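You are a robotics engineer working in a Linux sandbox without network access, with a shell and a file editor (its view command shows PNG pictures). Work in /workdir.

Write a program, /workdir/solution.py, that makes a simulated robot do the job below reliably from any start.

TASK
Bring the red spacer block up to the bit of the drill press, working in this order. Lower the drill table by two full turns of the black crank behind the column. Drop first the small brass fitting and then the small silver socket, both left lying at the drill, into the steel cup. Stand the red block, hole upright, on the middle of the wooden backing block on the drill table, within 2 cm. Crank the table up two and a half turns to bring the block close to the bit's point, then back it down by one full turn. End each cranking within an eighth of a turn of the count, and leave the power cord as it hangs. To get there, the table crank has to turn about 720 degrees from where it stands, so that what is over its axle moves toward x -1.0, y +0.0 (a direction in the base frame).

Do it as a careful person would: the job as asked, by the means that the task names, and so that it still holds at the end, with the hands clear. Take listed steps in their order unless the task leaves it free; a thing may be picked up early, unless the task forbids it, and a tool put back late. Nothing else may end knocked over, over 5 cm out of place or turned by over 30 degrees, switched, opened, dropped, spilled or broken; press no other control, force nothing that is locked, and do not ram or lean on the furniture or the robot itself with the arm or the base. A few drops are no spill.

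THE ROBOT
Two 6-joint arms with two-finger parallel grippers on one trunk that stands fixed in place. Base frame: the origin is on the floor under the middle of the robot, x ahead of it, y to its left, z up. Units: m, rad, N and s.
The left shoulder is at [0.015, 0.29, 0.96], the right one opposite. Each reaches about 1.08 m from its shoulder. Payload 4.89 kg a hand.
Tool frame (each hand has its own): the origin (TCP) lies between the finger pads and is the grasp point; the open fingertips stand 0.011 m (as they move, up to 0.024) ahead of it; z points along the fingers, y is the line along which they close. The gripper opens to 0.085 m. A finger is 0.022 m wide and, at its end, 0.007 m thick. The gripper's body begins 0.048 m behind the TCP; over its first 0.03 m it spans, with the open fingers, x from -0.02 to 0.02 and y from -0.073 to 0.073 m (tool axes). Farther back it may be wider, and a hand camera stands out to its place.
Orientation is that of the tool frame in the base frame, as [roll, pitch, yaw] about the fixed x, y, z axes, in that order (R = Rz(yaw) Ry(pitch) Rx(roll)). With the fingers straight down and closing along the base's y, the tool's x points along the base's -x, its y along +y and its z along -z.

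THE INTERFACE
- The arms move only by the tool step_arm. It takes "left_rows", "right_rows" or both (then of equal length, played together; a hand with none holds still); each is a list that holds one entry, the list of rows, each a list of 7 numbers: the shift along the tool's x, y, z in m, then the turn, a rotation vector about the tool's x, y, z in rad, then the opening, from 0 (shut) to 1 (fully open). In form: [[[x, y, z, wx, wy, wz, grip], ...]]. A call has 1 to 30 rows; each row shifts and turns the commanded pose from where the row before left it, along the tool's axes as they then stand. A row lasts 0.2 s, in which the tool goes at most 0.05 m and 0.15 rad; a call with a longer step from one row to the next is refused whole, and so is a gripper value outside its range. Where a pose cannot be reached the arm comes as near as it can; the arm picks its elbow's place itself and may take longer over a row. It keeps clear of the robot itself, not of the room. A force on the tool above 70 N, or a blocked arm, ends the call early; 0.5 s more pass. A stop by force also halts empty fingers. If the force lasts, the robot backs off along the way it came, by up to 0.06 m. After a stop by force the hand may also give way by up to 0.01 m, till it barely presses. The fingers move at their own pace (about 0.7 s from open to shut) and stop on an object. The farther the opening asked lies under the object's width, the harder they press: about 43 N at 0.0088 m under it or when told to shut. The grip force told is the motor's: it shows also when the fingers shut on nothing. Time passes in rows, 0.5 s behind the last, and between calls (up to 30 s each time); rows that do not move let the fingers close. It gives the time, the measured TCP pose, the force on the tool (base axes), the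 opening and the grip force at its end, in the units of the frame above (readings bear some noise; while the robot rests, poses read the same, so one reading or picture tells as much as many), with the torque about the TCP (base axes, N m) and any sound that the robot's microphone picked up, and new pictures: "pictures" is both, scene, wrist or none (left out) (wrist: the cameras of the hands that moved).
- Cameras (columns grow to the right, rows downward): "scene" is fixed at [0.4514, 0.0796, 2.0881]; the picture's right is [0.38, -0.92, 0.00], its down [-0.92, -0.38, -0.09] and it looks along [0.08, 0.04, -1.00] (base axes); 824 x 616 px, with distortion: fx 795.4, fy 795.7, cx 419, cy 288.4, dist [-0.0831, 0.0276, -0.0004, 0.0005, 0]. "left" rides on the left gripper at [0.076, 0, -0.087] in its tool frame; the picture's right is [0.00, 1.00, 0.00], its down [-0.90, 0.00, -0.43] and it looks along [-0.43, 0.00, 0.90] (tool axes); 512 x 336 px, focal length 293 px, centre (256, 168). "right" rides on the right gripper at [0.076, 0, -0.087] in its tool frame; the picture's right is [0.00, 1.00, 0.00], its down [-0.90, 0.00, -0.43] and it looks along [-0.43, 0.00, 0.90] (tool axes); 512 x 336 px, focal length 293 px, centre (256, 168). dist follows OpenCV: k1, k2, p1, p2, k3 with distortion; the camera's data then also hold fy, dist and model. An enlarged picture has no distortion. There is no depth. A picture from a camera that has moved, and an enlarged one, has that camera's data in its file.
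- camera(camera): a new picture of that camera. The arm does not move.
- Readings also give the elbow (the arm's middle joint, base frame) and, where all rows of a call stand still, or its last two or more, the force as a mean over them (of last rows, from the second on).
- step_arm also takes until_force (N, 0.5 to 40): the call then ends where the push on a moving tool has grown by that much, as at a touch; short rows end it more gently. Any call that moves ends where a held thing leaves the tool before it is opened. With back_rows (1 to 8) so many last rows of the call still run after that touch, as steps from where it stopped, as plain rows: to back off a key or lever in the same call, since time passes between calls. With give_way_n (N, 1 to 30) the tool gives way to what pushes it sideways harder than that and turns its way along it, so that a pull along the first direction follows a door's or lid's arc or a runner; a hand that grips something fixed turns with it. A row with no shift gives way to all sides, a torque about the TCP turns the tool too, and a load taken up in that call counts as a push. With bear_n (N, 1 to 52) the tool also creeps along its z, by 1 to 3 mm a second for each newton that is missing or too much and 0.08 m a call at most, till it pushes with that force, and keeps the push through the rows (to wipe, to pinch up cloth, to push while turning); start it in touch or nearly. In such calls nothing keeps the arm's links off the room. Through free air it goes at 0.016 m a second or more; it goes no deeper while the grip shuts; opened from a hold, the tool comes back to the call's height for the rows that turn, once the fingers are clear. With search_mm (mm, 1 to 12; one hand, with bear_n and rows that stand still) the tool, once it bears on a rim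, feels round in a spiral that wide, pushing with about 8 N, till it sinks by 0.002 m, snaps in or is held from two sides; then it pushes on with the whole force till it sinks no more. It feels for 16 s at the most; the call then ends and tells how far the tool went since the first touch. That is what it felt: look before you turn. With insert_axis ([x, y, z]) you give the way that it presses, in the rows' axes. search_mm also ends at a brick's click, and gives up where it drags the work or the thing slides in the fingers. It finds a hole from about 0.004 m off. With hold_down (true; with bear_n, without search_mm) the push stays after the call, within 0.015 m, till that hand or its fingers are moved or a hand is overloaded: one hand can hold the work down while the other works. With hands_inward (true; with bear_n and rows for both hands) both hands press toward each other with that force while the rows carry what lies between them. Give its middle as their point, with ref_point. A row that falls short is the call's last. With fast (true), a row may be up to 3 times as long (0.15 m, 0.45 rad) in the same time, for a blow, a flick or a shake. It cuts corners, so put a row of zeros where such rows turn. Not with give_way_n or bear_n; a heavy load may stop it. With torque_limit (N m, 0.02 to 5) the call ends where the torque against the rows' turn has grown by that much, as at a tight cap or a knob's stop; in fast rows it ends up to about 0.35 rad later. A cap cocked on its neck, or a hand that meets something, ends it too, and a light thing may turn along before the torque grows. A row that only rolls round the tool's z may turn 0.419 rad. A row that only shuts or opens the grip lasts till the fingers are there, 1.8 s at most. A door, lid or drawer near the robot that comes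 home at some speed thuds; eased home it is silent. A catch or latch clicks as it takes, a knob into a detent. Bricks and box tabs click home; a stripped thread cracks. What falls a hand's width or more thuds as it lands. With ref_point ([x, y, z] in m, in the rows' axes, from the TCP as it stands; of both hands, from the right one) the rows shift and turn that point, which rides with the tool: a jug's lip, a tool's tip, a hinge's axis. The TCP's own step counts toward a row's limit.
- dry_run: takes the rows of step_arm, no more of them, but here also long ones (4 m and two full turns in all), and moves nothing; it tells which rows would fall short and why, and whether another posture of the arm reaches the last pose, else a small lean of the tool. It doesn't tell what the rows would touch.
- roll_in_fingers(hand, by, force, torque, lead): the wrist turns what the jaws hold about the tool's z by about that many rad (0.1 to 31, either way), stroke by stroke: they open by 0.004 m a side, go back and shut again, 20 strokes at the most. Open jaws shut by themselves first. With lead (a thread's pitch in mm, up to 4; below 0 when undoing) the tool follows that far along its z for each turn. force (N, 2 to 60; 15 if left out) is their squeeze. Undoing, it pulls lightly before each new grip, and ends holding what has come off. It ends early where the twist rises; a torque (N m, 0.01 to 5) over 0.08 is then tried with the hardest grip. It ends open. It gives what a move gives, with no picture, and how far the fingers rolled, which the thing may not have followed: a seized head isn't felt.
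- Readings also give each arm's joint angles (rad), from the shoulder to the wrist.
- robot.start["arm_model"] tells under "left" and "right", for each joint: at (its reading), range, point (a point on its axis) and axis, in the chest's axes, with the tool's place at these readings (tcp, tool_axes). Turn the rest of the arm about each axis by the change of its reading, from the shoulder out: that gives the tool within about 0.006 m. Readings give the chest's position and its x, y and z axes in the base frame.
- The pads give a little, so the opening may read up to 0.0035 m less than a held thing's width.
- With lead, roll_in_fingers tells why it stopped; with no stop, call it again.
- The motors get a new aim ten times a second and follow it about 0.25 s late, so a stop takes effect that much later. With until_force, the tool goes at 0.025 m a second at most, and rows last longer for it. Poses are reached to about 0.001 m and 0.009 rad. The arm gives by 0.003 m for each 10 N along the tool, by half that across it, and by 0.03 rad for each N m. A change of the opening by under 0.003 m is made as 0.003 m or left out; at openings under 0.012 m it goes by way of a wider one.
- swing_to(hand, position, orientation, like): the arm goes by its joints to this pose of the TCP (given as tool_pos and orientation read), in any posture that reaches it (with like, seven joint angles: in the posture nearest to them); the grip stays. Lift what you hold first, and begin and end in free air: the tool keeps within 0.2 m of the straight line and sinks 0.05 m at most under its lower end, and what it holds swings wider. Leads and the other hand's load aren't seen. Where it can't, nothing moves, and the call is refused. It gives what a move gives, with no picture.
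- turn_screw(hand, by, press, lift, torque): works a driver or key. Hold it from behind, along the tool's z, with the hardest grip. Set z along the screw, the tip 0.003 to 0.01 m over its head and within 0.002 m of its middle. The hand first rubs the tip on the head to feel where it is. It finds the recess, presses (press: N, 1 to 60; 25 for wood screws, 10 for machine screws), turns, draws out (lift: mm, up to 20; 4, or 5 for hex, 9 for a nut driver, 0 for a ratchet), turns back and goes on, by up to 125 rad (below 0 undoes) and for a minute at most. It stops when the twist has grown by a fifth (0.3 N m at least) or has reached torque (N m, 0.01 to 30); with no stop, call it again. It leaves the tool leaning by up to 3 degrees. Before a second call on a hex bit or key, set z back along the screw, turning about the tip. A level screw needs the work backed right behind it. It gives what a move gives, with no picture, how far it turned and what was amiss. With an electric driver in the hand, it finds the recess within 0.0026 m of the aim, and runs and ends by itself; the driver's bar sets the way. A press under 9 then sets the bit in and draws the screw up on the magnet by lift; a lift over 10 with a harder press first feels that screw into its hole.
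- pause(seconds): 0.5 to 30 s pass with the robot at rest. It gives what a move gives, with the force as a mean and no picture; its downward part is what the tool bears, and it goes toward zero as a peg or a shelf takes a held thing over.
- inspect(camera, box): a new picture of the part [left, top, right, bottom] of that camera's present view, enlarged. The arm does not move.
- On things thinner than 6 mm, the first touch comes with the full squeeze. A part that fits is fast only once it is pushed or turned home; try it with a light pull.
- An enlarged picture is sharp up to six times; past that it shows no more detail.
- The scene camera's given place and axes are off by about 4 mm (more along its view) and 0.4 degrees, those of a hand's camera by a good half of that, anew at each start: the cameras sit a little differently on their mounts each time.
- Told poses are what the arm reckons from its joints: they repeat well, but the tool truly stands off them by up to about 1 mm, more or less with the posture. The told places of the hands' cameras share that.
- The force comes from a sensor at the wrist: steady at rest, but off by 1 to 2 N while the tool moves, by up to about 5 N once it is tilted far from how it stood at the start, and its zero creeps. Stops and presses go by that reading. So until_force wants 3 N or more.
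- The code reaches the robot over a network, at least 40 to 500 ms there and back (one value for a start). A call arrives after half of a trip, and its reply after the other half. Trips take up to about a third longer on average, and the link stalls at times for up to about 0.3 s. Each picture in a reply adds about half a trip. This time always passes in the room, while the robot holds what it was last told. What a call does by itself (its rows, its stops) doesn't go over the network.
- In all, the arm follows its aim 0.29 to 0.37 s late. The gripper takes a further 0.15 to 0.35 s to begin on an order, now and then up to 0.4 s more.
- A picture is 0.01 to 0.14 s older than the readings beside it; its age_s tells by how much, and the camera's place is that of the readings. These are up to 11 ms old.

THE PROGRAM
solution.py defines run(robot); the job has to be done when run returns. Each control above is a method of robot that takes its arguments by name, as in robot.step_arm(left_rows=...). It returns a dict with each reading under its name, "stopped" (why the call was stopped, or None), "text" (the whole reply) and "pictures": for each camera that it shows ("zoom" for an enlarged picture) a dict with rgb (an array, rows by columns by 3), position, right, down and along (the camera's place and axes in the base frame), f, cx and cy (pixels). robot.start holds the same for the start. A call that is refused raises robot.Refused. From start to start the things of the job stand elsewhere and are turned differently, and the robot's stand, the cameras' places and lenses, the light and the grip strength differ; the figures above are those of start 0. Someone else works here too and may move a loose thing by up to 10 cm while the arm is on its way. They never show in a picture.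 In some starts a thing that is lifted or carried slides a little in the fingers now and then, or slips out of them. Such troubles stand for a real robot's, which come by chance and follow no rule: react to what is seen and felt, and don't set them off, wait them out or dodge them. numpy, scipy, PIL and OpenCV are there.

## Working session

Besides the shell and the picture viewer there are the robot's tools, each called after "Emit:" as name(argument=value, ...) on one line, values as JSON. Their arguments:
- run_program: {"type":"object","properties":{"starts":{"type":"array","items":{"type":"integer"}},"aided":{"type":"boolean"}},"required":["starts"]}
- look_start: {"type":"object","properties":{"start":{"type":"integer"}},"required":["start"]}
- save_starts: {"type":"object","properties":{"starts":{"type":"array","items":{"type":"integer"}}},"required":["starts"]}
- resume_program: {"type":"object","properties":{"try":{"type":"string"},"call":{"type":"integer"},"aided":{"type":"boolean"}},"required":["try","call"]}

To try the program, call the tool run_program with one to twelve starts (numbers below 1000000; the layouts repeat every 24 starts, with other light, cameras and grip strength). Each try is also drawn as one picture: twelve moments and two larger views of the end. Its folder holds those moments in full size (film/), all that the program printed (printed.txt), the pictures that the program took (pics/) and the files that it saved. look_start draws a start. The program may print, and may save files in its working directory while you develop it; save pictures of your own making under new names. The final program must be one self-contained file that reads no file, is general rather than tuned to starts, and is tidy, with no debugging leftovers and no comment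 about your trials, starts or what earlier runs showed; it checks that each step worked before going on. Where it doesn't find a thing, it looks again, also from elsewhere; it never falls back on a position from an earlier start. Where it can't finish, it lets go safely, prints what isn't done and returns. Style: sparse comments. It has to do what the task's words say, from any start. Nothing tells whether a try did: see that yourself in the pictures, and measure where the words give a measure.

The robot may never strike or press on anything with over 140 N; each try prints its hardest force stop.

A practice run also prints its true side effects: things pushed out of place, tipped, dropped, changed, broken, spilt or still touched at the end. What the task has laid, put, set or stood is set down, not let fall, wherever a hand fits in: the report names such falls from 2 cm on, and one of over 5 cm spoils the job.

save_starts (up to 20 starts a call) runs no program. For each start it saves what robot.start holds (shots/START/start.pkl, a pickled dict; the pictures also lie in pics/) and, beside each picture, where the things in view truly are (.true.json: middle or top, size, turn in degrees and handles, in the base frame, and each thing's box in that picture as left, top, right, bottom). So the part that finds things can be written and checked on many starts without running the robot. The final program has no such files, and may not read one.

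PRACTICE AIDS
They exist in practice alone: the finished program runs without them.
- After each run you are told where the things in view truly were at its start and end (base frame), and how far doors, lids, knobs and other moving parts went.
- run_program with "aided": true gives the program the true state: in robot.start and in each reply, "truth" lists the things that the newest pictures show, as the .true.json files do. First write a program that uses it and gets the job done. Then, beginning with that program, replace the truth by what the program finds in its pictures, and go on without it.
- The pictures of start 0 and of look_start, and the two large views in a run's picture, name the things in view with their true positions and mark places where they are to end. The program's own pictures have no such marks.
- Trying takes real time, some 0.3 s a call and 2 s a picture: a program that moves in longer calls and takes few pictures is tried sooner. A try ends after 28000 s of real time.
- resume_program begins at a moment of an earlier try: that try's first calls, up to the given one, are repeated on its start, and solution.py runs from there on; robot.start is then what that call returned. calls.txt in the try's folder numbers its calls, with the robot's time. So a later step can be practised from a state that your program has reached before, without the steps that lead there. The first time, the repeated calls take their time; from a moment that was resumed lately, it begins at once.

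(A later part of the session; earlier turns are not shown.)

```bash
cd /workdir; cat src/20_planning.py src/30_motion.py
```

```text
JOINT_SCALE = np.array([0.7, 0.7, 0.5, 0.3, 0.27, 0.1])
STATE_SCALE = np.array([1, 1, 1, 0.2, 0.2, 0.1])


def find_route(start, goal, is_free, low, high, scale, step, rounds, rng):
    """Corner points from start to goal by two random trees, then shortened; None if none is found."""

    def advance(a, b):
        points = subdivide([a, b], scale, step)[1:]
        free = is_free(points)
        return points[:len(points) if free.all() else max(free.argmin() - 1, 0)], free.all()

    if advance(start, goal)[1]:
        return [start, goal]
    trees = [([start], [-1]), ([goal], [-1])]

    def grow(tree, target, most):
        nodes, parents = tree
        gaps = length((np.array(nodes) - target) * scale)
        k = gaps.argmin()
        points, whole = advance(nodes[k], nodes[k] + (target - nodes[k]) * min(1, most / max(gaps[k], 1e-9)))
        if len(points):
            nodes.append(points[-1])
            parents.append(k)
        return len(points) > 0, whole

    def branch(tree):
        k, points = len(tree[0]) - 1, []
        while k >= 0:
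            points.append(tree[0][k])
            k = tree[1][k]
        return points

    for i in range(rounds):
        mine, other = trees[i % 2], trees[1 - i % 2]
        spread = rng.choice([0.03, 0.1, 0.3])
        target = np.clip(mine[0][rng.integers(len(mine[0]))] + rng.normal(size=len(start)) * spread / scale, low, high)
        if grow(mine, target, 20 * step)[0] and grow(other, mine[0][-1], np.inf)[1]:
            break
    else:
        return None
    route = branch(trees[0])[::-1] + branch(trees[1])[1:]
    for _ in range(40):
        if len(route) < 3:
            break
        i, j = np.sort(rng.choice(len(route) - 1, 2, replace=False))
        a, b = (route[k] + (route[k + 1] - route[k]) * rng.random() for k in (i, j))
        if advance(a, b)[1]:
            route = route[:i + 1] + [a, b] + route[j + 1:]
    pruned, k = [start], 0
    while k < len(route) - 1:
        k = next(j for j in range(len(route) - 1, k, -1) if j == k + 1 or advance(route[k], route[j])[1])
        pruned.append(route[k])
    return pruned


@dataclass
class Hand:
    """An arm with an opening and a load (balls in the tool frame), for planning."""
    site: Site
    arm: Arm
    width: float
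    load: np.ndarray = None
    skip: tuple = ()
    sink: float = 0.0
    other: Arm = None
    body_margin: float = 0.0

    def joints(self, position, axes):
        return self.arm.inverse(self.site.to_base(position), self.site.axes @ axes)

    def room_at(self, q):
        """Clearance of each posture; -1 where the arm can't take it."""
        q = np.atleast_2d(q)
        room = np.full(len(q), -1.0)
        balls = gripper_balls(self.width)
        if self.load is not None:
            balls = np.concatenate([balls, self.load])
        valid = np.flatnonzero(self.arm.allows(q))
        for rows in np.array_split(valid, len(valid) // 400 + 1) if len(valid) else []:
            position, axes, links = self.arm.forward(q[rows])
            points = position[:, None] + balls[:, :3] @ axes.transpose(0, 2, 1)
            gaps = [self.site.distance(self.site.from_base(points), self.skip, self.sink) - balls[:, 3],
                    self.site.distance(self.site.from_base(links), self.skip, near=0.14) - Arm.LINK_RADII]
            points, radii = self.arm.coarse_balls(position, axes, links)
            body = [box_distance(points[:, 4:], (-0.15, -0.56, 0.0), (0.18, 0.56, 0.81)) - radii[4:] + 0.02,
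                    post_distance(points, (-0.07, 0), 0.04, 0.0, 1.5) - radii,
                    box_distance(points, (-0.13, -0.13, 1.48), (0.02, 0.13, 1.72)) - radii]
            pairs = [(points[:, 19:], radii[19:], points[:, :9], radii[:9]),
                     (points[:, 27:], radii[27:], points[:, 9:19], radii[9:19])]
            if self.other is not None:
                pairs.append((points, radii, *self.other.coarse_balls(*self.other.forward(self.other.q))))
            body += [(length(a[:, :, None] - b[:, None]) - rb).min(2) - ra for a, ra, b, rb in pairs]
            gaps += [5 * (gap - self.body_margin) for gap in body]
            room[rows] = np.minimum(np.concatenate(gaps, 1).min(1), 0.06)
        return room

    def room(self, states):
        return self.room_at(self.joints(*poses_of(states)))

    def room_along(self, position, axes):
        q = self.joints(position, axes)
        if np.isnan(q).any() or np.abs(np.diff(q, axis=0)).max(initial=0) > 0.6:
            return -1.0
        return self.room_at(q).min()

    def room_through(self, states):
        return self.room_along(*poses_of(subdivide(states, STATE_SCALE, 0.006)))

    def margin_test(self, ends, margin):
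        """Postures pass with `margin` of room, or less close to a tighter end of the way."""
        rooms, places = np.maximum(self.room_at(ends), -0.03) - 0.001, self.arm.forward(ends)[0]

        def passes(q):
            away = length(self.arm.forward(np.nan_to_num(q))[0][:, None] - places)
            return self.room_at(q) > np.minimum(margin, (rooms + 0.1 * away).min(1))
        return passes

    def joint_route(self, start, goal, rng):
        for margin, rounds in ((0.035, 150), (0.02, 500), (0.01, 1500)):
            route = find_route(start, goal, self.margin_test(np.array([start, goal]), margin),
                               self.arm.low, self.arm.high, JOINT_SCALE, 0.012, rounds, rng)
            if route:
                return route
        return None

    def carry_route(self, start, goal, low, high, rng):
        """A way between two states that keeps within the given bounds."""
        ends = self.joints(*poses_of([start, goal]))
        low, high = np.minimum(low, np.minimum(start, goal)), np.maximum(high, np.maximum(start, goal))
        for margin, rounds in ((0.012, 150), (0.007, 300)):
            passes = self.margin_test(ends, margin)
            route = find_route(start, goal, lambda s: passes(self.joints(*poses_of(s))),
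                               low, high, STATE_SCALE, 0.005, rounds, rng)
            if route and self.room_through(route) > 0:
                return route
        return None


class Blocked(Exception):
    """An attempt ended early; another may do after a new look."""


def states_grid(headings, tilts, rolls=(0.0, np.pi)):
    angles = np.array(list(itertools.product(headings, tilts, rolls)))
    return np.c_[np.zeros((len(angles), 3)), angles]


class Mover:
    """Carries out collision-checked moves of both arms."""

    def __init__(self, robot):
        self.robot = robot
        self.arms = [Arm(name, robot.start) for name in ('left', 'right')]
        self.rng = np.random.default_rng(0)
        self.site = None
        self.parked = {}
        self.body_margin = 0.036
        self.active = None
        self.trail = []

    def other(self, arm):
        return self.arms[1 - self.arms.index(arm)]

    def hand(self, arm, width=None, **options):
        """The arm as it is now, beside the other arm."""
        return Hand(self.site, arm, arm.width if width is None else width, other=self.other(arm),
                    body_margin=self.body_margin, **options)

    def hands(self, width, **options):
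        return [Hand(self.site, arm, width, body_margin=self.body_margin, **options) for arm in self.arms]

    def switch_cost(self, hand):
        return hand.arm is not self.active

    def state(self, arm):
        return state_of(self.site.from_base(arm.pose[0]), self.site.axes.T @ arm.pose[1])

    def play(self, arm, positions, axes, openings=None, held=False, **options):
        """One row for each pose (base frame); `held` if the hand is bound to something. Raises Blocked."""
        openings = np.broadcast_to(arm.opening if openings is None else openings, len(positions))
        self.parked.pop(arm.name, None)
        for part in np.array_split(np.arange(len(positions)), (len(positions) + 29) // 30):
            if not held:
                arm.take_up_drift()
            rows, aim = [], arm.aim
            for k in part:
                rows.append([*(positions[k] - aim[0]) @ aim[1], *Rotation.from_matrix(aim[1].T @ axes[k]).as_rotvec(),
                             np.clip(openings[k] / FULL_OPEN, 0, 1)])
                aim = positions[k], axes[k]
            order = {arm.name + '_rows': [np.array(rows).tolist()]}
            try:
                if len(rows) > 12 and 'fall short' in self.robot.dry_run(**order)['text']:
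                    self.body_margin += 0.005
                    raise Blocked(f'the {arm.name} arm would fall short')
                reply = self.robot.step_arm(**order, **options)
            except self.robot.Refused as refusal:
                raise Blocked(str(refusal)) from refusal
            for each in self.arms:
                each.read(reply)
            arm.aim, arm.opening = aim, openings[part[-1]]
            stopped = reply['stopped'] or length(arm.pose[0] - aim[0]) > (0.025 if held else 0.012)
            done = part[:length(positions[part] - arm.pose[0]).argmin()] if stopped else part
            self.trail += [(positions[k], axes[k]) for k in done]
            if stopped:
                arm.aim = arm.pose
                raise Blocked(reply['stopped'] or f'the {arm.name} arm fell short')

    def glide(self, arm, positions, axes, pace=0.012, then=None, **options):
        """Through poses of the drill's frame, at `pace` metres a row at most, `then` to an opening."""
        keys = [arm.aim, *zip(self.site.to_base(positions), self.site.axes @ axes)]
        poses = []
        for (p0, r0), (p1, r1) in zip(keys[:-1], keys[1:]):
            turn = Rotation.from_matrix(r0.T @ r1).as_rotvec()
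            n = int(max(length(p1 - p0) / pace, length(turn) / min(0.12, 7 * pace))) + 1
            poses += [(p0 + (p1 - p0) * s, r0 @ Rotation.from_rotvec(turn * s).as_matrix())
                      for s in np.arange(1, n + 1) / n]
        openings = [arm.opening] * len(poses)
        if then is not None:
            poses += poses[-1:] * 2
            openings += [arm.opening, then]
        self.play(arm, *map(np.array, zip(*poses)), openings, **options)

    def slide(self, arm, states, pace=0.012, **options):
        """Through states, resting for a row at each so that no corner is cut."""
        legs = [subdivide([a, b], STATE_SCALE, 0.98 * pace)[1:] for a, b in zip(states[:-1], states[1:])]
        dense = np.concatenate([part for leg in legs for part in (leg, leg[-1:])])[:-1]
        self.glide(arm, *poses_of(dense), pace=pace, **options)

    def grip(self, arm, width):
        self.play(arm, arm.aim[0][None], arm.aim[1][None], width, held=True)
        return arm.width

    def set_down(self, arm, height):
        """Sink till the load is borne, to that height at most; False if there was no touch."""
        state = self.state(arm)
        try:
            self.slide(arm, [state, np.r_[state[:2], height, state[3:]]], pace=0.002, until_force=4)
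        except Blocked:
            return True
        return False

    def retrace(self, arm):
        if self.trail:
            positions, axes = map(np.array, zip(*self.trail[::-1]))
            self.glide(arm, self.site.from_base(positions), self.site.axes.T @ axes, until_force=12)

    def back_out(self, arm, skip, distance):
        state = self.state(arm)
        self.slide(arm, [state, best_way_out(self.hand(arm, skip=skip, sink=SINK), state, distance)[1]])

    def travel(self, arm, goal):
        """Take the empty hand to a posture, slowly where it passes close to something."""
        hand = self.hand(arm)
        start = arm.inverse(arm.aim[0][None], arm.aim[1][None])[0]
        if np.isnan(start).any():
            start = np.clip(arm.q, arm.low + 0.01, arm.high - 0.01)
            self.play(arm, *arm.forward(subdivide([arm.q, start], 1.0, 0.03))[:2])
        route = hand.joint_route(start, goal, self.rng)
        if route is None:
            raise Blocked(f'no free way for the {arm.name} arm')
        rows = []
        for a, b in zip(route[:-1], route[1:]):
            q = subdivide([a, b], JOINT_SCALE, 0.002)
            position, axes, links = arm.forward(q)
            room = ndimage.minimum_filter1d(hand.room_at(q[::4]), 9).repeat(4)[1:len(q)]
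            turn = length(Rotation.from_matrix(axes[1:] @ axes[:-1].transpose(0, 2, 1)).as_rotvec())
            way = np.maximum(length(np.diff(position, axis=0)), length(np.diff(links, axis=0)).max(1))
            cost = np.maximum.reduce([way / np.clip(0.7 * room, 0.012, 0.036), turn / 0.115,
                                      np.abs(np.diff(q, axis=0)).max(1) / 0.2])
            spent = np.r_[0, np.cumsum(cost)]
            marks = np.linspace(0, spent[-1], int(spent[-1]) + 2)[1:]
            rows += [a + (b - a) * s for s in np.interp(marks, spent, np.linspace(0, 1, len(q)))] + [b]
        self.play(arm, *arm.forward(np.array(rows[:-1]))[:2])

    def park(self, arm):
        """Fold the arm up over its base, as far from the work as there is room."""
        if arm.name in self.parked:
            return
        q = np.array([(swing, -0.55, 1.65, 1.1, np.pi / 2, np.clip(arm.q[5], -1.5, 1.5))
                      for swing in np.arange(-0.9, 0.95, 0.15)])
        hand = self.hand(arm)
        away = length(self.site.from_base(arm.forward(q)[0])[:, :2] - (-0.25, 0.1))
        self.travel(arm, q[np.argmax(10 * np.minimum(hand.room_at(q), 0.04) + 0.5 * np.minimum(away, 0.45)
                                     - 0.03 * np.abs(q[:, 0]))])
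        self.parked[arm.name] = True

    def reach(self, hand, positions, axes):
        """Bring a planned hand to a pose of the drill's frame, with its opening."""
        arm, goal = hand.arm, hand.joints(positions, axes)[0]
        if np.isnan(goal).any():
            raise Blocked(f'out of reach of the {arm.name} arm')
        self.park(self.other(arm))
        self.active = arm
        if hand.width < arm.width - 0.003:
            self.grip(arm, hand.width)
        self.travel(arm, goal)
        if abs(hand.width - arm.width) > 0.003:
            self.grip(arm, hand.width)
```

```bash
cd /workdir; cat src/40_grasps.py src/45_crank.py src/46_views.py
```

```text
SINK = 0.012
STAND_OFF, CRANK_STAND_OFF = 0.05, 0.075


@dataclass
class Pick:
    score: float
    hand: Hand
    state: np.ndarray
    entry: np.ndarray
    span: float


def ways_to_grip(thing):
    """(width between the pads, headings, offset along the thing, cost) for each way of taking it."""
    along, across, _ = thing.size
    if thing.kind == 'socket':
        return [(along, np.arange(24) * TURN / 24, 0.0, 0.0)]
    if thing.kind == 'fitting':
        ways = [(across, 0, (0, 10, 20), (0.0, -0.007, 0.007), 0.0), (along, 90, (0, 7), (0.0,), 0.002),
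                (0.026, 0, (33,), (0.0,), 0.006), (0.038, 0, (48,), (0.0,), 0.005), (along, 90, (22,), (0.0,), 0.008)]
    else:
        ways = [(across, quarter, (0, 7), (0.0,), 0.0) for quarter in ((0,) if thing.tipped else (0, 90))]
    return [(span, thing.yaw + rad(quarter + np.add.outer([0, 180], sorted({-skew, skew}))).ravel(), offset,
             cost + 0.00015 * skew + 0.15 * abs(offset))
            for span, quarter, skews, offsets, cost in ways for skew in skews for offset in offsets]


def set_on(states, thing, level):
    """Put the pads over the thing, their lowest corner just clear of the face that it stands or is to stand on."""
    thickness, gap = SIZES[thing.kind][2], 0.002 if thing.kind == 'fitting' else 0.0045
    x, z = (g.ravel() for g in np.meshgrid(np.linspace(-0.011, 0.011, 12), FINGER_REACH - np.linspace(0, 0.037, 19)))
    sin, cos = np.sin(states[:, 4:5]), np.cos(states[:, 4:5])
    ahead, down = (z * cos + x * sin, flat(states[:, 3])), (z * sin - x * cos, -UP)
    (deep, inward), (wide, sideways) = (ahead, down) if thing.tipped else (down, ahead)
    depth = thickness / 2 - gap - deep.max(1, keepdims=True)
    touching = deep + depth > -thickness / 2
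    lead = (wide * touching).sum(1, keepdims=True) / touching.sum(1, keepdims=True)
    states[:, :3] = thing.centre(level) + depth * inward - lead * sideways
    return states


def best_way_out(hand, state, distance):
    """(room, state) of the freest straight way from a state to one `distance` back or up."""
    options = []
    for slope in sorted({state[4], rad(20), rad(45), rad(70), rad(90)}):
        back = shifted(state, distance * (np.sin(slope) * UP - np.cos(slope) * flat(state[3])))
        room = min(hand.room_through([back, state]), replace(hand, sink=0.0, skip=()).room(back)[0] + 0.002)
        options.append((min(room, 0.012) - 0.001 * abs(slope - state[4]), back))
    return max(options, key=lambda option: option[0])


def find_picks(mover, name):
    """The best pick for each arm, side of the camera, tilt and way of gripping."""
    thing, level = mover.site.things[name], mover.site.level
    tilts = rad([20, 25, 30, 35, 40, 45, 50, 60, 70]) if name == 'block' else rad([25, 32, 39, 46, 55, 65, 80])
    groups = {}
    plays = (0.011, 0.0), (0.008, 0.0), (0.008, -0.003), (0.008, 0.003)
    for (span, headings, offset, cost), (play, aside) in itertools.product(ways_to_grip(thing), plays):
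        states = set_on(states_grid(headings, tilts), thing, level)
        states = shifted(states, offset * flat(thing.yaw) + aside * flat(states[:, 3] + np.pi / 2))
        for k, hand in enumerate(mover.hands(span + 2 * play, skip=(name,), sink=SINK)):
            rooms = hand.room(states)
            for state, room in zip(states[rooms > 0.002], rooms[rooms > 0.002]):
                penalty = (cost + 0.002 * abs(state[4] - rad(45)) + 0.001 * (state[5] > 0)
                           + 0.0005 * mover.switch_cost(hand) + 0.4 * (0.011 - play + abs(aside)))
                key = k, state[4], state[5], span
                groups.setdefault(key, []).append((min(room, 0.011) - penalty, penalty, hand, state, span))
    picks = []
    for group in sorted(groups.values(), key=lambda g: -max(c[0] for c in g))[:30]:
        found = []
        for score, penalty, hand, state, span in sorted(group, key=lambda c: -c[0])[:4]:
            room, entry = best_way_out(hand, state, STAND_OFF)
            if room > 0.002:
                found.append(Pick(min(score, room - penalty), hand, state, entry, span))
        picks += sorted(found, key=lambda pick: -pick.score)[:1]
    return sorted(picks, key=lambda pick: -pick.score)


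def loaded(pick, name):
    """The pick's hand holding the thing, and the thing's middle in the tool frame."""
    site = pick.hand.site
    balls, (position, axes) = site.things[name].balls(site.level), poses_of(pick.state)
    load = np.c_[(balls[:, :3] - position[0]) @ axes[0], balls[:, 3]]
    return replace(pick.hand, width=pick.span + 0.008, load=load, sink=0.0), load[:, :3].mean(0)


def find_drop(hand, middle, grasp):
    """(score, state, entry) for letting a held part go low in the cup's mouth."""
    site = hand.site
    cup = site.things['cup']
    rim = cup.foot + site.level + cup.size[2]
    states = states_grid(grasp[3] + rad(np.arange(-120, 121, 15)), rad([30, 40, 50, 60, 70, 80]), [grasp[5]])
    states[:, :3] = [*cup.xy, rim] - poses_of(states)[1] @ middle
    states = states[~np.isnan(hand.joints(*poses_of(states))[:, 0])]
    heights = np.repeat([-0.025, -0.015, -0.005, 0.005, 0.015, 0.025], len(states))
    states = shifted(np.tile(states, (6, 1)), heights[:, None] * UP)
    if not len(states):
        return None
    rooms = hand.room(states)
    scores = (np.minimum(rooms, 0.008) + 0.002 - 0.08 * (heights + 0.025) - 0.0015 * np.abs(states[:, 3] - grasp[3])
              - 0.001 * np.abs(states[:, 4] - grasp[4]))
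    for k in np.argsort(-scores)[:25]:
        entry = shifted(states[k], UP * max(0.032 - heights[k], 0.01))
        if rooms[k] > 0.003 and hand.room_through([entry, states[k]]) > max(rooms[k].clip(0, 0.008) - 0.002, 0.003):
            return scores[k], states[k], entry
    return None


def find_stand(hand, middle, grasp):
    """(score, state, entry) for standing the held block on the middle of the backing block."""
    site = hand.site
    offsets = np.array([(0, 0, 0)] + [r * flat(a) for r in (0.004, 0.008, 0.012) for a in np.arange(8) * TURN / 8])
    tipped = site.things['block'].tipped      # then half a roll of the slanted hand turns it upright
    tilt, roll = (np.pi / 2 - grasp[4], grasp[5] + np.pi) if tipped else grasp[4:]
    states = states_grid(grasp[3] + rad(np.arange(-105, 106, 15)), [tilt], [roll])
    states[:, :3] = Thing('block', np.zeros(2)).centre(site.level) - poses_of(states)[1] @ middle
    states = shifted(np.repeat(states, len(offsets), 0), np.tile(offsets, (len(states), 1)))
    misses = np.resize(length(offsets), len(states))
    low = replace(hand, sink=SINK)
    rooms = np.minimum(low.room(states), low.room(shifted(states, UP * 0.008)))
    scores = np.minimum(rooms, 0.008) + 0.003 - 0.5 * misses - 0.001 * np.abs(states[:, 3] - grasp[3])
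    k = scores.argmax()
    if rooms[k] <= 0.003:
        return None
    wrist = hand.arm.side * hand.joints(*poses_of([grasp, states[k]]))[:, 5]
    if tipped and wrist[1] < wrist[0]:
        states[k, 5] -= TURN
    entries = shifted(np.tile(states[k], (4, 1)), np.outer([0.008, 0.012, 0.016, 0.02], UP))
    free = np.minimum.accumulate(low.room(entries)) >= min(rooms[k], 0.009)
    return scores[k], states[k], entries[max(free.sum() - 1, 0)]


def places_to_rise(site, start, entry):
    """Places on the backing block that are clear of its edges and of the cup, the best first, then the start's."""
    half = np.array(SIZES['wood'][:2]) / 2
    xy = np.r_[[start[:2]], list(itertools.product(np.arange(-0.06, 0.061, 0.015), np.arange(-0.075, 0.076, 0.015)))]
    clear = np.minimum((half - np.abs(xy)).min(1), 2 * (length(xy - site.things['cup'].xy) - CUP_RIM))
    scores = np.minimum(clear, 0.055) - 0.15 * (length(xy - start[:2]) + length(xy - entry[:2]))
    wanted = start[2] > WOOD_TOP + site.level and entry[2] > start[2] + 0.03
    return [xy[k] for k in np.argsort(-scores)[:40] if wanted and scores[k] > scores[0]] + [start[:2]]


def plan_carry(mover, hand, start, entry):
    """A way for a held thing that stays over the table and no higher than it must."""
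    top, needed = max(start[2], entry[2]), min(0.009, hand.room(np.array([start, entry])).min() - 0.001)
    for xy in places_to_rise(hand.site, start, entry):
        route = [start, np.r_[xy, start[2:]], np.r_[xy, top, start[3:]], entry]
        if hand.room_through(route) >= needed:
            return route
    low = np.array([-0.13, -0.1, start[2], min(start[3], entry[3]) - 0.5, rad(20), start[5]])
    high = np.array([0.08, 0.1, top + 0.015, max(start[3], entry[3]) + 0.5, rad(80), start[5]])
    if start[5] != entry[5]:
        high[2] += 0.03
    elif start[4] == entry[4]:
        low[4] = high[4] = start[4]
    return hand.carry_route(start, entry, low, high, mover.rng)


def find_lift(hand, state):
    """(room, state) just off the surface: straight up, or away from what is overhead or what the thing lies against."""
    lifts = [(0.008 * UP, 0.0), (0.035 * UP, 0.003)] + [(0.006 * UP + 0.012 * out, 0.002) for out in ring(12)]
    hand = replace(hand, sink=SINK)
    slack, options = max(0.004 - hand.room(state)[0], 0.0), []
    for lift, cost in lifts:
        way = [state, shifted(state, lift)]
        room = min(hand.room_through(way) + slack, hand.room(way[1])[0], replace(hand, load=None).room_through(way))
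        options.append((min(room, 0.01) - cost, way[1]))
        if room > 0.008:
            break
    return max(options, key=lambda option: option[0])


def plan_transfer(mover, name):
    """The pick, the way with the thing in hand and the state in which it is let go; or None."""
    find_goal = find_stand if name == 'block' else find_drop
    picks, plans, failed = find_picks(mover, name), [], []

    def posture(pick):
        return pick.hand.arm, pick.state[5]

    while picks or plans:
        if picks and (len(plans) < 6 or picks[0].score > sorted(plan[0] for plan in plans)[-3] - 0.002):
            pick = picks.pop(0)
            hand, middle = loaded(pick, name)
            room, lifted = find_lift(hand, pick.state)
            goal = find_goal(hand, middle, pick.state) if room > 0 else None
            if goal:
                plans.append((min(pick.score, goal[0], room) + 0.3 * (pick.score + goal[0]), pick, hand, lifted, goal))
            continue
        scores = [score - 0.001 * failed.count(posture(pick)) for score, pick, *_ in plans]
        _, pick, hand, lifted, (_, state, entry) = plans.pop(np.argmax(scores))
        route = plan_carry(mover, hand, lifted, entry)
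        if route:
            return pick, route, state
        failed.append(posture(pick))
    return None


def plan_in_turn(mover, names):
    """Plans for as many of the things as can be moved one after the other."""
    things, plans = mover.site.things, []
    mover.site.things = dict(things)
    for name in names:
        plan = plan_transfer(mover, name)
        if plan is None:
            break
        plans.append(plan)
        del mover.site.things[name]
    mover.site.things = things
    return plans


def cup_path(site, goal):
    """Turns and foot places that take the cup to `goal`, its rim dipping under the bit if it stands round it."""
    cup = site.things['cup']
    out = np.r_[(goal - BIT) / length(goal - BIT), 0.0]
    rim, edge = cup.size[2] * UP - CUP_RIM * out, -CUP_FOOT * out
    first, last = cup.xy + rim[:2], goal + rim[:2]
    keys = [(*first, 0, 0), (*first, 0, 0.004), (*last, 0, 0.004)]
    if length(cup.xy - BIT) < CUP_RIM:
        keys[2:2] = [(*BIT - 0.022 * out[:2], rad(36), 0.004), (*last, rad(36), 0.004)]
    keys = subdivide(np.array(keys), np.array([1, 1, 0.07, 1]), 0.004)
    turns = Rotation.from_rotvec(keys[:, 2:3] * np.cross(out, UP)).as_matrix()
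    return turns, np.c_[keys[:, :2] - (turns @ rim)[:, :2], cup.foot + site.level + keys[:, 3] - (turns @ edge)[:, 2]]


def plan_cup_move(mover, goal):
    """The pick and the tool's poses that take the cup to `goal`; or None."""
    site = mover.site
    cup = site.things['cup']
    shell = np.array([(CUP_FOOT + (CUP_RIM - CUP_FOOT) * s) * flat(a) + s * cup.size[2] * UP
                      for s in np.linspace(0, 1, 7) for a in np.arange(24) * TURN / 24])
    turns, feet = cup_path(site, goal)
    clear = site.distance(feet[:, None] + shell @ turns.transpose(0, 2, 1), ('cup',), 0.02).min(1)
    if clear.min() < min(0.004, clear[0] - 0.001):
        return None
    states = states_grid(np.arange(24) * TURN / 24, rad([10, 20, 30, 40]))
    states[:, :3] = [*cup.xy, cup.foot + site.level + 0.045]
    options = []
    for hand in mover.hands(FULL_OPEN):
        for state in states[hand.room(states) > 0.003]:
            position, axes = poses_of(state)
            path = feet + turns @ (position[0] - feet[0]), turns @ axes[0]
            room = replace(hand, width=0.068, skip=('cup',)).room_along(path[0][::3], path[1][::3])
            if room > 0.004:
                options.append((min(room, 0.012) - 0.001 * (state[5] > 0), hand, state, path))
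    for score, hand, state, path in sorted(options, key=lambda option: -option[0])[:10]:
        room, entry = best_way_out(hand, state, STAND_OFF + 0.02)
        if room > 0.003:
            return Pick(score, hand, state, entry, 0.067), path
    return None


def plan_room(mover, names, possible, home):
    """(goal, pick, path) for the cup, near its home, that lets more than `possible` things be moved; or None."""
    things = mover.site.things
    cup, best, tried = things['cup'], None, [things['cup'].xy]
    goals = np.concatenate([home + shift * ring(24)[:, :2] for shift in (0.015, 0.022, 0.03, 0.038, 0.045)])
    goals = goals[(np.abs(goals) < (0.056, 0.08)).all(1) & (length(goals - BIT) > 0.044)]
    for goal in goals[np.argsort(2 * np.maximum(length(goals - home), 0.03) - length(goals))]:
        move = plan_cup_move(mover, goal) if length(np.array(tried) - goal).min() > 0.012 else None
        if move is None:
            continue
        tried.append(goal)
        things['cup'] = replace(cup, xy=goal)
        count = len(plan_in_turn(mover, names))
        things['cup'] = cup
        if count > possible:
            possible, best = count, (goal, *move)
        if possible == len(names):
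            break
    return best


@dataclass
class Strokes:
    """How a hand works the crank: it turns with the fixed handle, lets go, swings back and grips again."""
    hand: Hand
    lean: float
    low: float
    high: float

    DEPTH, SHUT, LOOSE = 0.005, 0.012, 0.048

    def poses(self, angles, pitches, back=0.0):
        angles, pitches = np.broadcast_arrays(np.atleast_1d(angles), pitches)
        axes = turn_about(1, pitches) @ attitude(-self.lean, 0.0, -np.pi / 2)
        return self.hand.site.handle(angles) - (self.DEPTH + back) * axes[:, :, 2], axes

    def felt_angle(self):
        """The crank's angle by the hand that holds it."""
        site, (position, axes) = self.hand.site, self.hand.arm.pose
        x, _, z = site.from_base(position + self.DEPTH * axes[:, 2]) - AXLE - UP * site.level
        return site.crank + wrap(np.arctan2(-x, -z) - site.crank)


def plan_strokes(mover, first, last):
    """The arm, lean and range of pitch with the most room over the whole cranking."""
    angles = np.linspace(first, last, int(abs(last - first) / rad(25)) + 2)
    pitches = rad(np.arange(-30, 91, 7.5))
    options = []
    for hand, lean in itertools.product(mover.hands(Strokes.LOOSE, skip=('handle',)), rad([0, 10, 20])):
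        strokes = Strokes(hand, lean, 0.0, 0.0)
        q = hand.joints(*strokes.poses(np.tile(angles, len(pitches)), pitches.repeat(len(angles))))
        rooms = hand.room_at(q).reshape(len(pitches), -1).min(1)
        ease = np.nan_to_num(np.abs(np.sin(q[:, 4]))).reshape(len(pitches), -1).min(1)
        ends = hand.joints(*strokes.poses(np.tile([first, last], len(pitches)), pitches.repeat(2), CRANK_STAND_OFF))
        rooms = np.minimum(rooms, replace(hand, width=FULL_OPEN).room_at(ends).reshape(-1, 2).min(1))
        for steps in (4, 6, 8):
            for k in range(len(pitches) - steps):
                room, free = rooms[k:k + steps + 1].min(), ease[k:k + steps + 1].min()
                score = min(room, 0.018) + 0.02 * min(free, 0.45) + 0.0008 * steps - 0.005 * abs(lean - rad(10))
                options.append((score - 0.001 * abs(pitches[k]), room,
                                Strokes(hand, lean, pitches[k], pitches[k + steps])))
    _, room, strokes = max(options, key=lambda option: option[0])
    if room < 0.005:
        raise Failure('no arm can work the crank')
    return strokes


def find_view(mover, target, heading, elevation, distance, margin=0.025, taken=()):
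    """The hand and state nearest to the wished one whose camera has the target clear of the fingers."""
    states = states_grid(heading + rad(np.arange(-60, 61, 10)), elevation + rad(np.arange(-20, 21, 5)))
    ranges = np.repeat(distance + np.array([-0.03, 0, 0.03, 0.06, 0.1]), len(states))
    states = np.tile(states, (5, 1))
    sights = poses_of(states)[1][:, :, 2]
    costs = (np.abs(states[:, 3] - heading) + 1.5 * np.abs(states[:, 4] - elevation) + 5 * np.abs(ranges - distance)
             + 0.25 * (states[:, 5] > 0))
    for sight in taken:
        costs += 5 * np.maximum(0.5 - length(sights - sight), 0)
    states[:, 4] -= (CAMERA_PITCH - rad(6)) * np.cos(states[:, 5])
    states[:, :3] = target - ranges[:, None] * sights - poses_of(states)[1] @ CAMERA_AT
    options = []
    for hand in mover.hands(FULL_OPEN):
        order = np.argsort(costs)
        order = order[~np.isnan(hand.joints(*poses_of(states[order]))[:, 0])]
        for part in np.array_split(order, len(order) // 100 + 1):
            free = part[hand.room(states[part]) > margin] if len(part) else []
            if len(free):
                options.append((costs[free[0]] + 0.3 * mover.switch_cost(hand), hand, states[free[0]], sights[free[0]]))
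                break
    return min(options, key=lambda option: option[0])[1:] if options else None
```

```bash
cd /workdir; cat src/70_job.py src/60_eyes.py; cat dev/lean.py dev/mc3.py dev/v26.py
```

```text
class Job:
    """Each step gives True once it sees its work done, and is called again till then."""

    ATTEMPTS = 8
    ORDER = ('fitting', 'socket', 'block')

    def __init__(self, robot):
        self.mover = Mover(robot)
        self.eyes = Eyes(self.mover)
        self.on_table = {'cup', *self.ORDER}
        self.cup_home = np.inf
        self.maybe_in_cup = set()
        self.surveyed = False
        self.first_angle = None

    @property
    def site(self):
        return self.mover.site

    def look(self, *needed):
        if not self.surveyed:
            self.eyes.survey(self.on_table)
            self.surveyed = True
        for name in needed:
            if name not in self.site.things:
                raise Failure(f'the {name} is not in sight')

    def get_bearings(self):
        self.eyes.find_drill()
        self.look()
        if not self.eyes.calibration.fits():
            raise Blocked('the pictures disagree about the backing block')
        return True

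    def stroke(self, strokes, pitch, goal):
        """Swing the open hand round the handle, grip and turn it, and let go."""
        mover, site, arm = self.mover, self.site, strokes.hand.arm
        step = (goal - site.crank) / np.ceil(abs(goal - site.crank) / (strokes.high - strokes.low) - 0.05)
        mover.glide(arm, *strokes.poses(site.crank, pitch), pace=0.018, then=Strokes.SHUT)
        if abs(arm.width - 2 * HANDLE_RADIUS) > 0.004:
            raise Blocked('the crank handle is not in the hand')
        turns, before = np.linspace(0, step, int(abs(step) / 0.115) + 2)[1:], site.crank
        try:
            mover.glide(arm, *strokes.poses(before + turns, pitch + turns), pace=0.018, held=True)
        finally:
            # The arm gives under load, so the handle is let go where it is felt to be.
            site.crank = strokes.felt_angle()
        mover.glide(arm, *strokes.poses(site.crank, pitch + site.crank - before), held=True, then=Strokes.LOOSE)
        if (site.crank - before) / step < 0.3:
            raise Blocked('the crank does not follow')

    def crank_to(self, turns):
        """To so many turns from where the crank first stood; below 0 is lower."""
        mover, site = self.mover, self.site
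        goal = (self.first_angle or 0.0) + turns * TURN
        if abs(goal - site.crank) < rad(20):
            return True
        self.surveyed = False
        strokes, sense = plan_strokes(mover, site.crank, goal), np.sign(goal - site.crank)
        arm, pitch = strokes.hand.arm, strokes.high if sense < 0 else strokes.low
        mover.reach(replace(strokes.hand, width=FULL_OPEN), *strokes.poses(site.crank, pitch, CRANK_STAND_OFF))
        self.eyes.find_crank(arm)
        if self.first_angle is None:
            self.first_angle = site.crank
            goal += site.crank
        mover.reach(strokes.hand, *strokes.poses(site.crank, pitch, CRANK_STAND_OFF))
        try:
            mover.glide(arm, *strokes.poses(site.crank, pitch), until_force=15)
            while sense * (goal - site.crank) > rad(10):
                self.stroke(strokes, pitch, goal)
        finally:
            mover.grip(arm, Strokes.LOOSE)
            state = mover.state(arm)
            mover.slide(arm, [state, shifted(state, -CRANK_STAND_OFF * poses_of(state)[1][0, :, 2])])
            mover.grip(arm, FULL_OPEN)
        self.eyes.find_crank(arm)
        self.eyes.check_level()
        return False

    def move(self, name, pick, carry):
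        """Grip a thing and call `carry`, which lets it go elsewhere. If that is cut short, it is put back."""
        mover, arm = self.mover, pick.hand.arm
        self.surveyed = False
        mover.reach(pick.hand, *poses_of(pick.entry))
        self.eyes.confirm(arm, self.on_table)
        shut = HELD_WIDTHS[name][0][0] - 0.008
        try:
            mover.slide(arm, [pick.entry, pick.state], until_force=8)
            width = mover.grip(arm, shut)
            if not any(least < width < most for least, most in HELD_WIDTHS[name]):
                raise Blocked(f'the {name} is not in the hand')
        except Blocked:
            mover.grip(arm, pick.hand.width)
            mover.glide(arm, *poses_of(pick.entry))
            raise
        mover.trail = []
        try:
            carry(arm)
        except Blocked:
            if arm.opening == shut and arm.width > shut + 0.004:
                self.put_back(arm, pick)
            elif arm.opening == shut:
                self.note_slip(name, arm)
            mover.back_out(arm, (name,), STAND_OFF)
            raise

    def put_back(self, arm, pick):
        mover = self.mover
        with suppress(Blocked):
            mover.retrace(arm)
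        mover.set_down(arm, pick.state[2] - 0.005 - (WOOD_TOP - TABLE_TOP))
        mover.grip(arm, max(pick.hand.width, arm.width + 0.008))

    def note_slip(self, name, arm):
        things, xy = self.site.things, self.mover.state(arm)[:2]
        if length(xy - things[name].xy) > 0.03:
            things[name] = replace(things[name], xy=xy, foot=foot_at(xy))
        if name != 'cup' and length(xy - things['cup'].xy) < 0.06:
            self.maybe_in_cup.add(name)

    def shift_cup(self, goal, pick, path):
        mover = self.mover

        def carry(arm):
            mover.glide(arm, *path, pace=0.006, until_force=12)
            mover.set_down(arm, path[0][-1, 2] - 0.008)
            mover.grip(arm, FULL_OPEN)
            self.site.things['cup'].xy = goal
            mover.back_out(arm, ('cup',), STAND_OFF + 0.02)

        self.move('cup', pick, carry)

    def plan(self, name):
        """The plan for moving a thing; None if the cup was in the way of it or a later one and was set aside."""
        self.look('cup', name)
        things = self.site.things
        if length(things['cup'].xy - self.cup_home) > 0.05:
            self.cup_home = things['cup'].xy
        names = [each for each in self.ORDER[self.ORDER.index(name):] if each in things]
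        plans = plan_in_turn(self.mover, names)
        shift = plan_room(self.mover, names, len(plans), self.cup_home) if len(plans) < len(names) else None
        if shift:
            self.shift_cup(*shift)
            return None
        if not plans:
            raise Blocked(f'no way to move the {name}')
        return plans[0]

    def drop_in_cup(self, name):
        self.look('cup')
        if name in self.maybe_in_cup and name not in self.site.things:
            if name in self.on_table:
                print(f'The {name} slipped at the cup and is nowhere on the table; it is taken to be in the cup.')
                self.on_table.remove(name)
            return True
        mover, plan = self.mover, self.plan(name)
        if plan is None:
            return False
        pick, route, state = plan

        def carry(arm):
            mover.slide(arm, [pick.state, *route])
            self.eyes.confirm(arm, ['cup'])
            mover.slide(arm, [route[-1], state], until_force=8)
            mover.grip(arm, max(pick.span, arm.width) + 0.008)
            self.on_table.discard(name)
            self.maybe_in_cup.add(name)
            del self.site.things[name]
            mover.slide(arm, [state, route[-1]])

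        self.move(name, pick, carry)
        return False

    def block_miss(self):
        """How far the block is from the middle; inf unless it stands hole upright."""
        self.look('block')
        block = self.site.things['block']
        return np.inf if block.tipped else length(block.xy)

    def stand_block(self):
        if self.block_miss() < 0.017:
            return True
        mover, plan = self.mover, self.plan('block')
        if plan is None:
            return False
        pick, route, state = plan

        def carry(arm):
            mover.slide(arm, [pick.state, *route])
            if not mover.set_down(arm, state[2] - 0.01):
                raise Blocked('the block met nothing to stand on')
            mover.grip(arm, pick.hand.width)
            middle = state[:3] + poses_of(state)[1][0] @ loaded(pick, 'block')[1]
            self.site.things['block'] = Thing('block', middle[:2], state[3])
            mover.back_out(arm, ('block',), STAND_OFF)

        self.move('block', pick, carry)
        return False

    def check_end(self):
        if self.block_miss() > 0.02:
            raise Failure('the block is no longer on the middle')
        return True

    def repeat(self, step, *arguments):
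        trouble = 'it did not hold'
        for _ in range(self.ATTEMPTS):
            try:
                if step(*arguments):
                    return
            except Blocked as stop:
                trouble, self.surveyed = str(stop), False
        raise Failure(trouble)

    def run(self):
        steps = [('find the drill', self.get_bearings),
                 ('lower the table by two turns', self.crank_to, -2),
                 ('drop the brass fitting into the cup', self.drop_in_cup, 'fitting'),
                 ('drop the socket into the cup', self.drop_in_cup, 'socket'),
                 ('stand the red block on the middle', self.stand_block),
                 ('raise the table by two and a half turns', self.crank_to, 0.5),
                 ('lower the table by one turn', self.crank_to, -0.5),
                 ('check the block at the end', self.check_end)]
        try:
            while steps:
                self.repeat(*steps[0][1:])
                steps.pop(0)
        except (Failure, self.mover.robot.Refused) as error:
            print(f'Stopped: {error}. Not done:', '; '.join(step[0] for step in steps))
        for arm in self.mover.arms if self.site else []:
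            with suppress(Blocked):
                self.mover.park(arm)


def run(robot):
    Job(robot).run()


class Eyes:
    """Keeps the site up to date from pictures."""

    SPOTS = [(70, 48, 0.28), (20, 48, 0.28), (-25, 48, 0.28), (-50, 60, 0.28), (45, 60, 0.28), (100, 60, 0.28),
             (85, 38, 0.34), (35, 38, 0.34), (-10, 38, 0.34)]      # heading, elevation, distance

    def __init__(self, mover):
        self.mover = mover
        self.site = self.calibration = None
        self.doubted = {}

    def find_drill(self):
        """In the overhead picture; when asked again, in a new one with the arms drawn back."""
        mover, reply = self.mover, self.mover.robot.start
        if mover.site is None:
            mover.site = Site((3.5, 0.0), 0.0)      # out of the way while its place is unknown
        else:
            for arm in mover.arms:
                mover.park(arm)
            reply = mover.robot.camera(camera='scene')
        quality, xy, yaw = find_wood(View(reply['pictures']['scene'], 'scene', 0.0))
        if quality < (0.5 if reply is mover.robot.start else 0.4):
            raise Blocked('the drill table is not in sight')
        mover.site = self.site = Site(xy, yaw)
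        self.calibration = Calibration(self.site)

    def shoot(self, arm):
        view = View(self.mover.robot.camera(camera=arm.name)['pictures'][arm.name], arm.name, self.site.level, arm)
        self.calibration.settle(view)
        return view

    def views(self, target, spots):
        """Pictures of a point from one spot after another."""
        taken = []
        for heading, elevation, distance in spots:
            margin = 0.025 if self.calibration.views else 0.045
            found = find_view(self.mover, target, rad(heading), rad(elevation), distance, margin, taken[-2:])
            if found is None:
                continue
            hand, state, sight = found
            try:
                self.mover.reach(hand, *poses_of(state))
            except Blocked:
                continue
            taken.append(sight)
            yield self.shoot(hand.arm)

    def table_views(self):
        return self.views(UP * (WOOD_TOP + self.site.level + 0.01), self.SPOTS)

    def survey(self, wanted):
        """Look from more and more sides till the wanted things are found and no picture speaks against them."""
        views, best = [], (-np.inf, {})
        for view in self.table_views():
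            if len(self.calibration.views) < 7:
                self.calibration.add(view)
            views.append(view)
            if len(views) < 3:
                continue
            for kept in views:
                self.calibration.settle(kept)
            things = find_things(views, wanted)
            against = [k for k, kept in enumerate(views) if any(is_gone(kept, things, name) for name in things)]
            rank = -len(wanted - set(things)) - 0.5 * bool(against)
            if rank >= best[0]:
                best = rank, things
            if rank == 0:
                break
            if against:
                views = views[against[0] + 1:]
        self.site.things = {'wood': self.site.things['wood'], **best[1]}

    def confirm(self, arm, names):
        """Raises Blocked if the hand's camera shows that one of the things has left its place."""
        view, things = self.shoot(arm), self.site.things
        for name in set(names) & set(things):
            # A doubt that a new survey didn't bear out isn't raised twice.
            if length(things[name].xy - self.doubted.get(name, np.inf)) > 0.005 and is_gone(view, things, name):
                self.doubted[name] = things[name].xy
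                raise Blocked(f'the {name} has been moved')

    def find_crank(self, arm):
        """From where the hand is, else from farther back."""
        site = self.site
        angle = find_handle(self.shoot(arm), site, 60)
        others = self.views(AXLE + (0, -0.025, site.level), [(0, 20, 0.3), (-20, 0, 0.3), (-20, 40, 0.3)])
        while angle is None:
            view = next(others, None)
            if view is None:
                raise Failure('the crank handle is not in sight')
            angle = find_handle(view, site, 180)
        if abs(angle - site.crank) > rad(8):
            site.crank = angle

    def check_level(self):
        """The table's height shows whether the whole turns were counted right."""
        for view in self.table_views():
            for turns in (0, -1, 1):
                view.level = self.site.level + LEAD * turns
                if view.mark_wood(3) > 0.55:
                    self.site.crank += TURN * turns
                    return
        raise Failure("the table's height doesn't fit the crank's turns")
import pickle,glob,sys,re
n=0
for d in sorted(glob.glob('/workdir/runs/'+(sys.argv[1] if len(sys.argv)>1 else '*'))):
    try: T=pickle.load(open(d+'/text.pkl','rb'))
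    except Exception: continue
    if isinstance(T,tuple): T=T[0]
    n+=1; o=[]
    for i,t in enumerate(T):
        try: txt=t[2]['text'] if not isinstance(t,str) else t
        except Exception: continue
        for line in txt.splitlines():
            if re.search('leant|brush|struck|blocked|touch|bump',line): o.append((i+1,line[:90]))
    if o: print(d[-12:],len(o),o[:6])
print(n,'runs')
exec(open('/workdir/dev/mc4.py').read().split("if __name__")[0])
N=int(sys.argv[2]); rng=np.random.default_rng(int(sys.argv[3]) if len(sys.argv)>3 else 1)
for i in eval(sys.argv[1]):
    st=[]
    for n in range(N):
        r=R(); r.start=start_of(i); m=Mover(r); m.rng=rng; s=m.site=site_of(i); s.crank=-2*TURN; m.active=m.arms[rng.integers(2)]
        s.place(s.origin[:2]+rng.normal(size=2)*0.001,s.yaw+rng.normal()*0.003)
        for k,t in s.things.items():
            if k!='wood': t.xy=t.xy+rng.normal(size=2)*0.0013; t.yaw+=rng.normal()*rad(4 if k=='fitting' else 2)
        t=time.time(); ok,log,plans=play(m)
        if log: print('  ',i,n,ok,log,flush=True)
        if ok: st.append([1000*p[0].score for p in plans][-3:]+[t-time.time()]) if len(plans)==3 else None
    print(i,np.min(st,0).round(1),flush=True)
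exec(open('/workdir/dev/ul.py').read())
names=['base']*2+['upper']*6+['elbow']*3+['fore']*8+['w1']*3+['w2']*3
groups_=['upper','elbow','fore','w1','w2']
for d in runs('01[3467]*'):
    L=load(d); T,_=pickle.load(open(d+'/text.pkl','rb')); best={g:(1,0) for g in groups_}; lean=[]
    m=mover_at(d,L[-1],{}); s=m.site
    for i,(k,kw,r) in enumerate(T):
        if k!='step_arm': continue
        l=([l for l in L if l['call']<=i and 'cup' in l['things']] or [None])[-1]
        if l is None: continue
        s.things=uthings(l); s.crank=l['crank']; arm=m.arms['right_rows' in kw]
        q=np.array(r[arm.name+'_joint angles'])[Arm.JOINTS]; p,a,links=arm.forward(q)
        g=s.distance(s.from_base(links),near=0.2)[0]-Arm.LINK_RADII
        for n,x in zip(names,g):
            if n in best and x<best[n][0]: best[n]=(x,i+1)
    print(d[-12:],'L%d'%(int(d.split('start')[1])%24),*[f'{g} {1000*v[0]:.0f}@{v[1]}' for g,v in best.items()])
```

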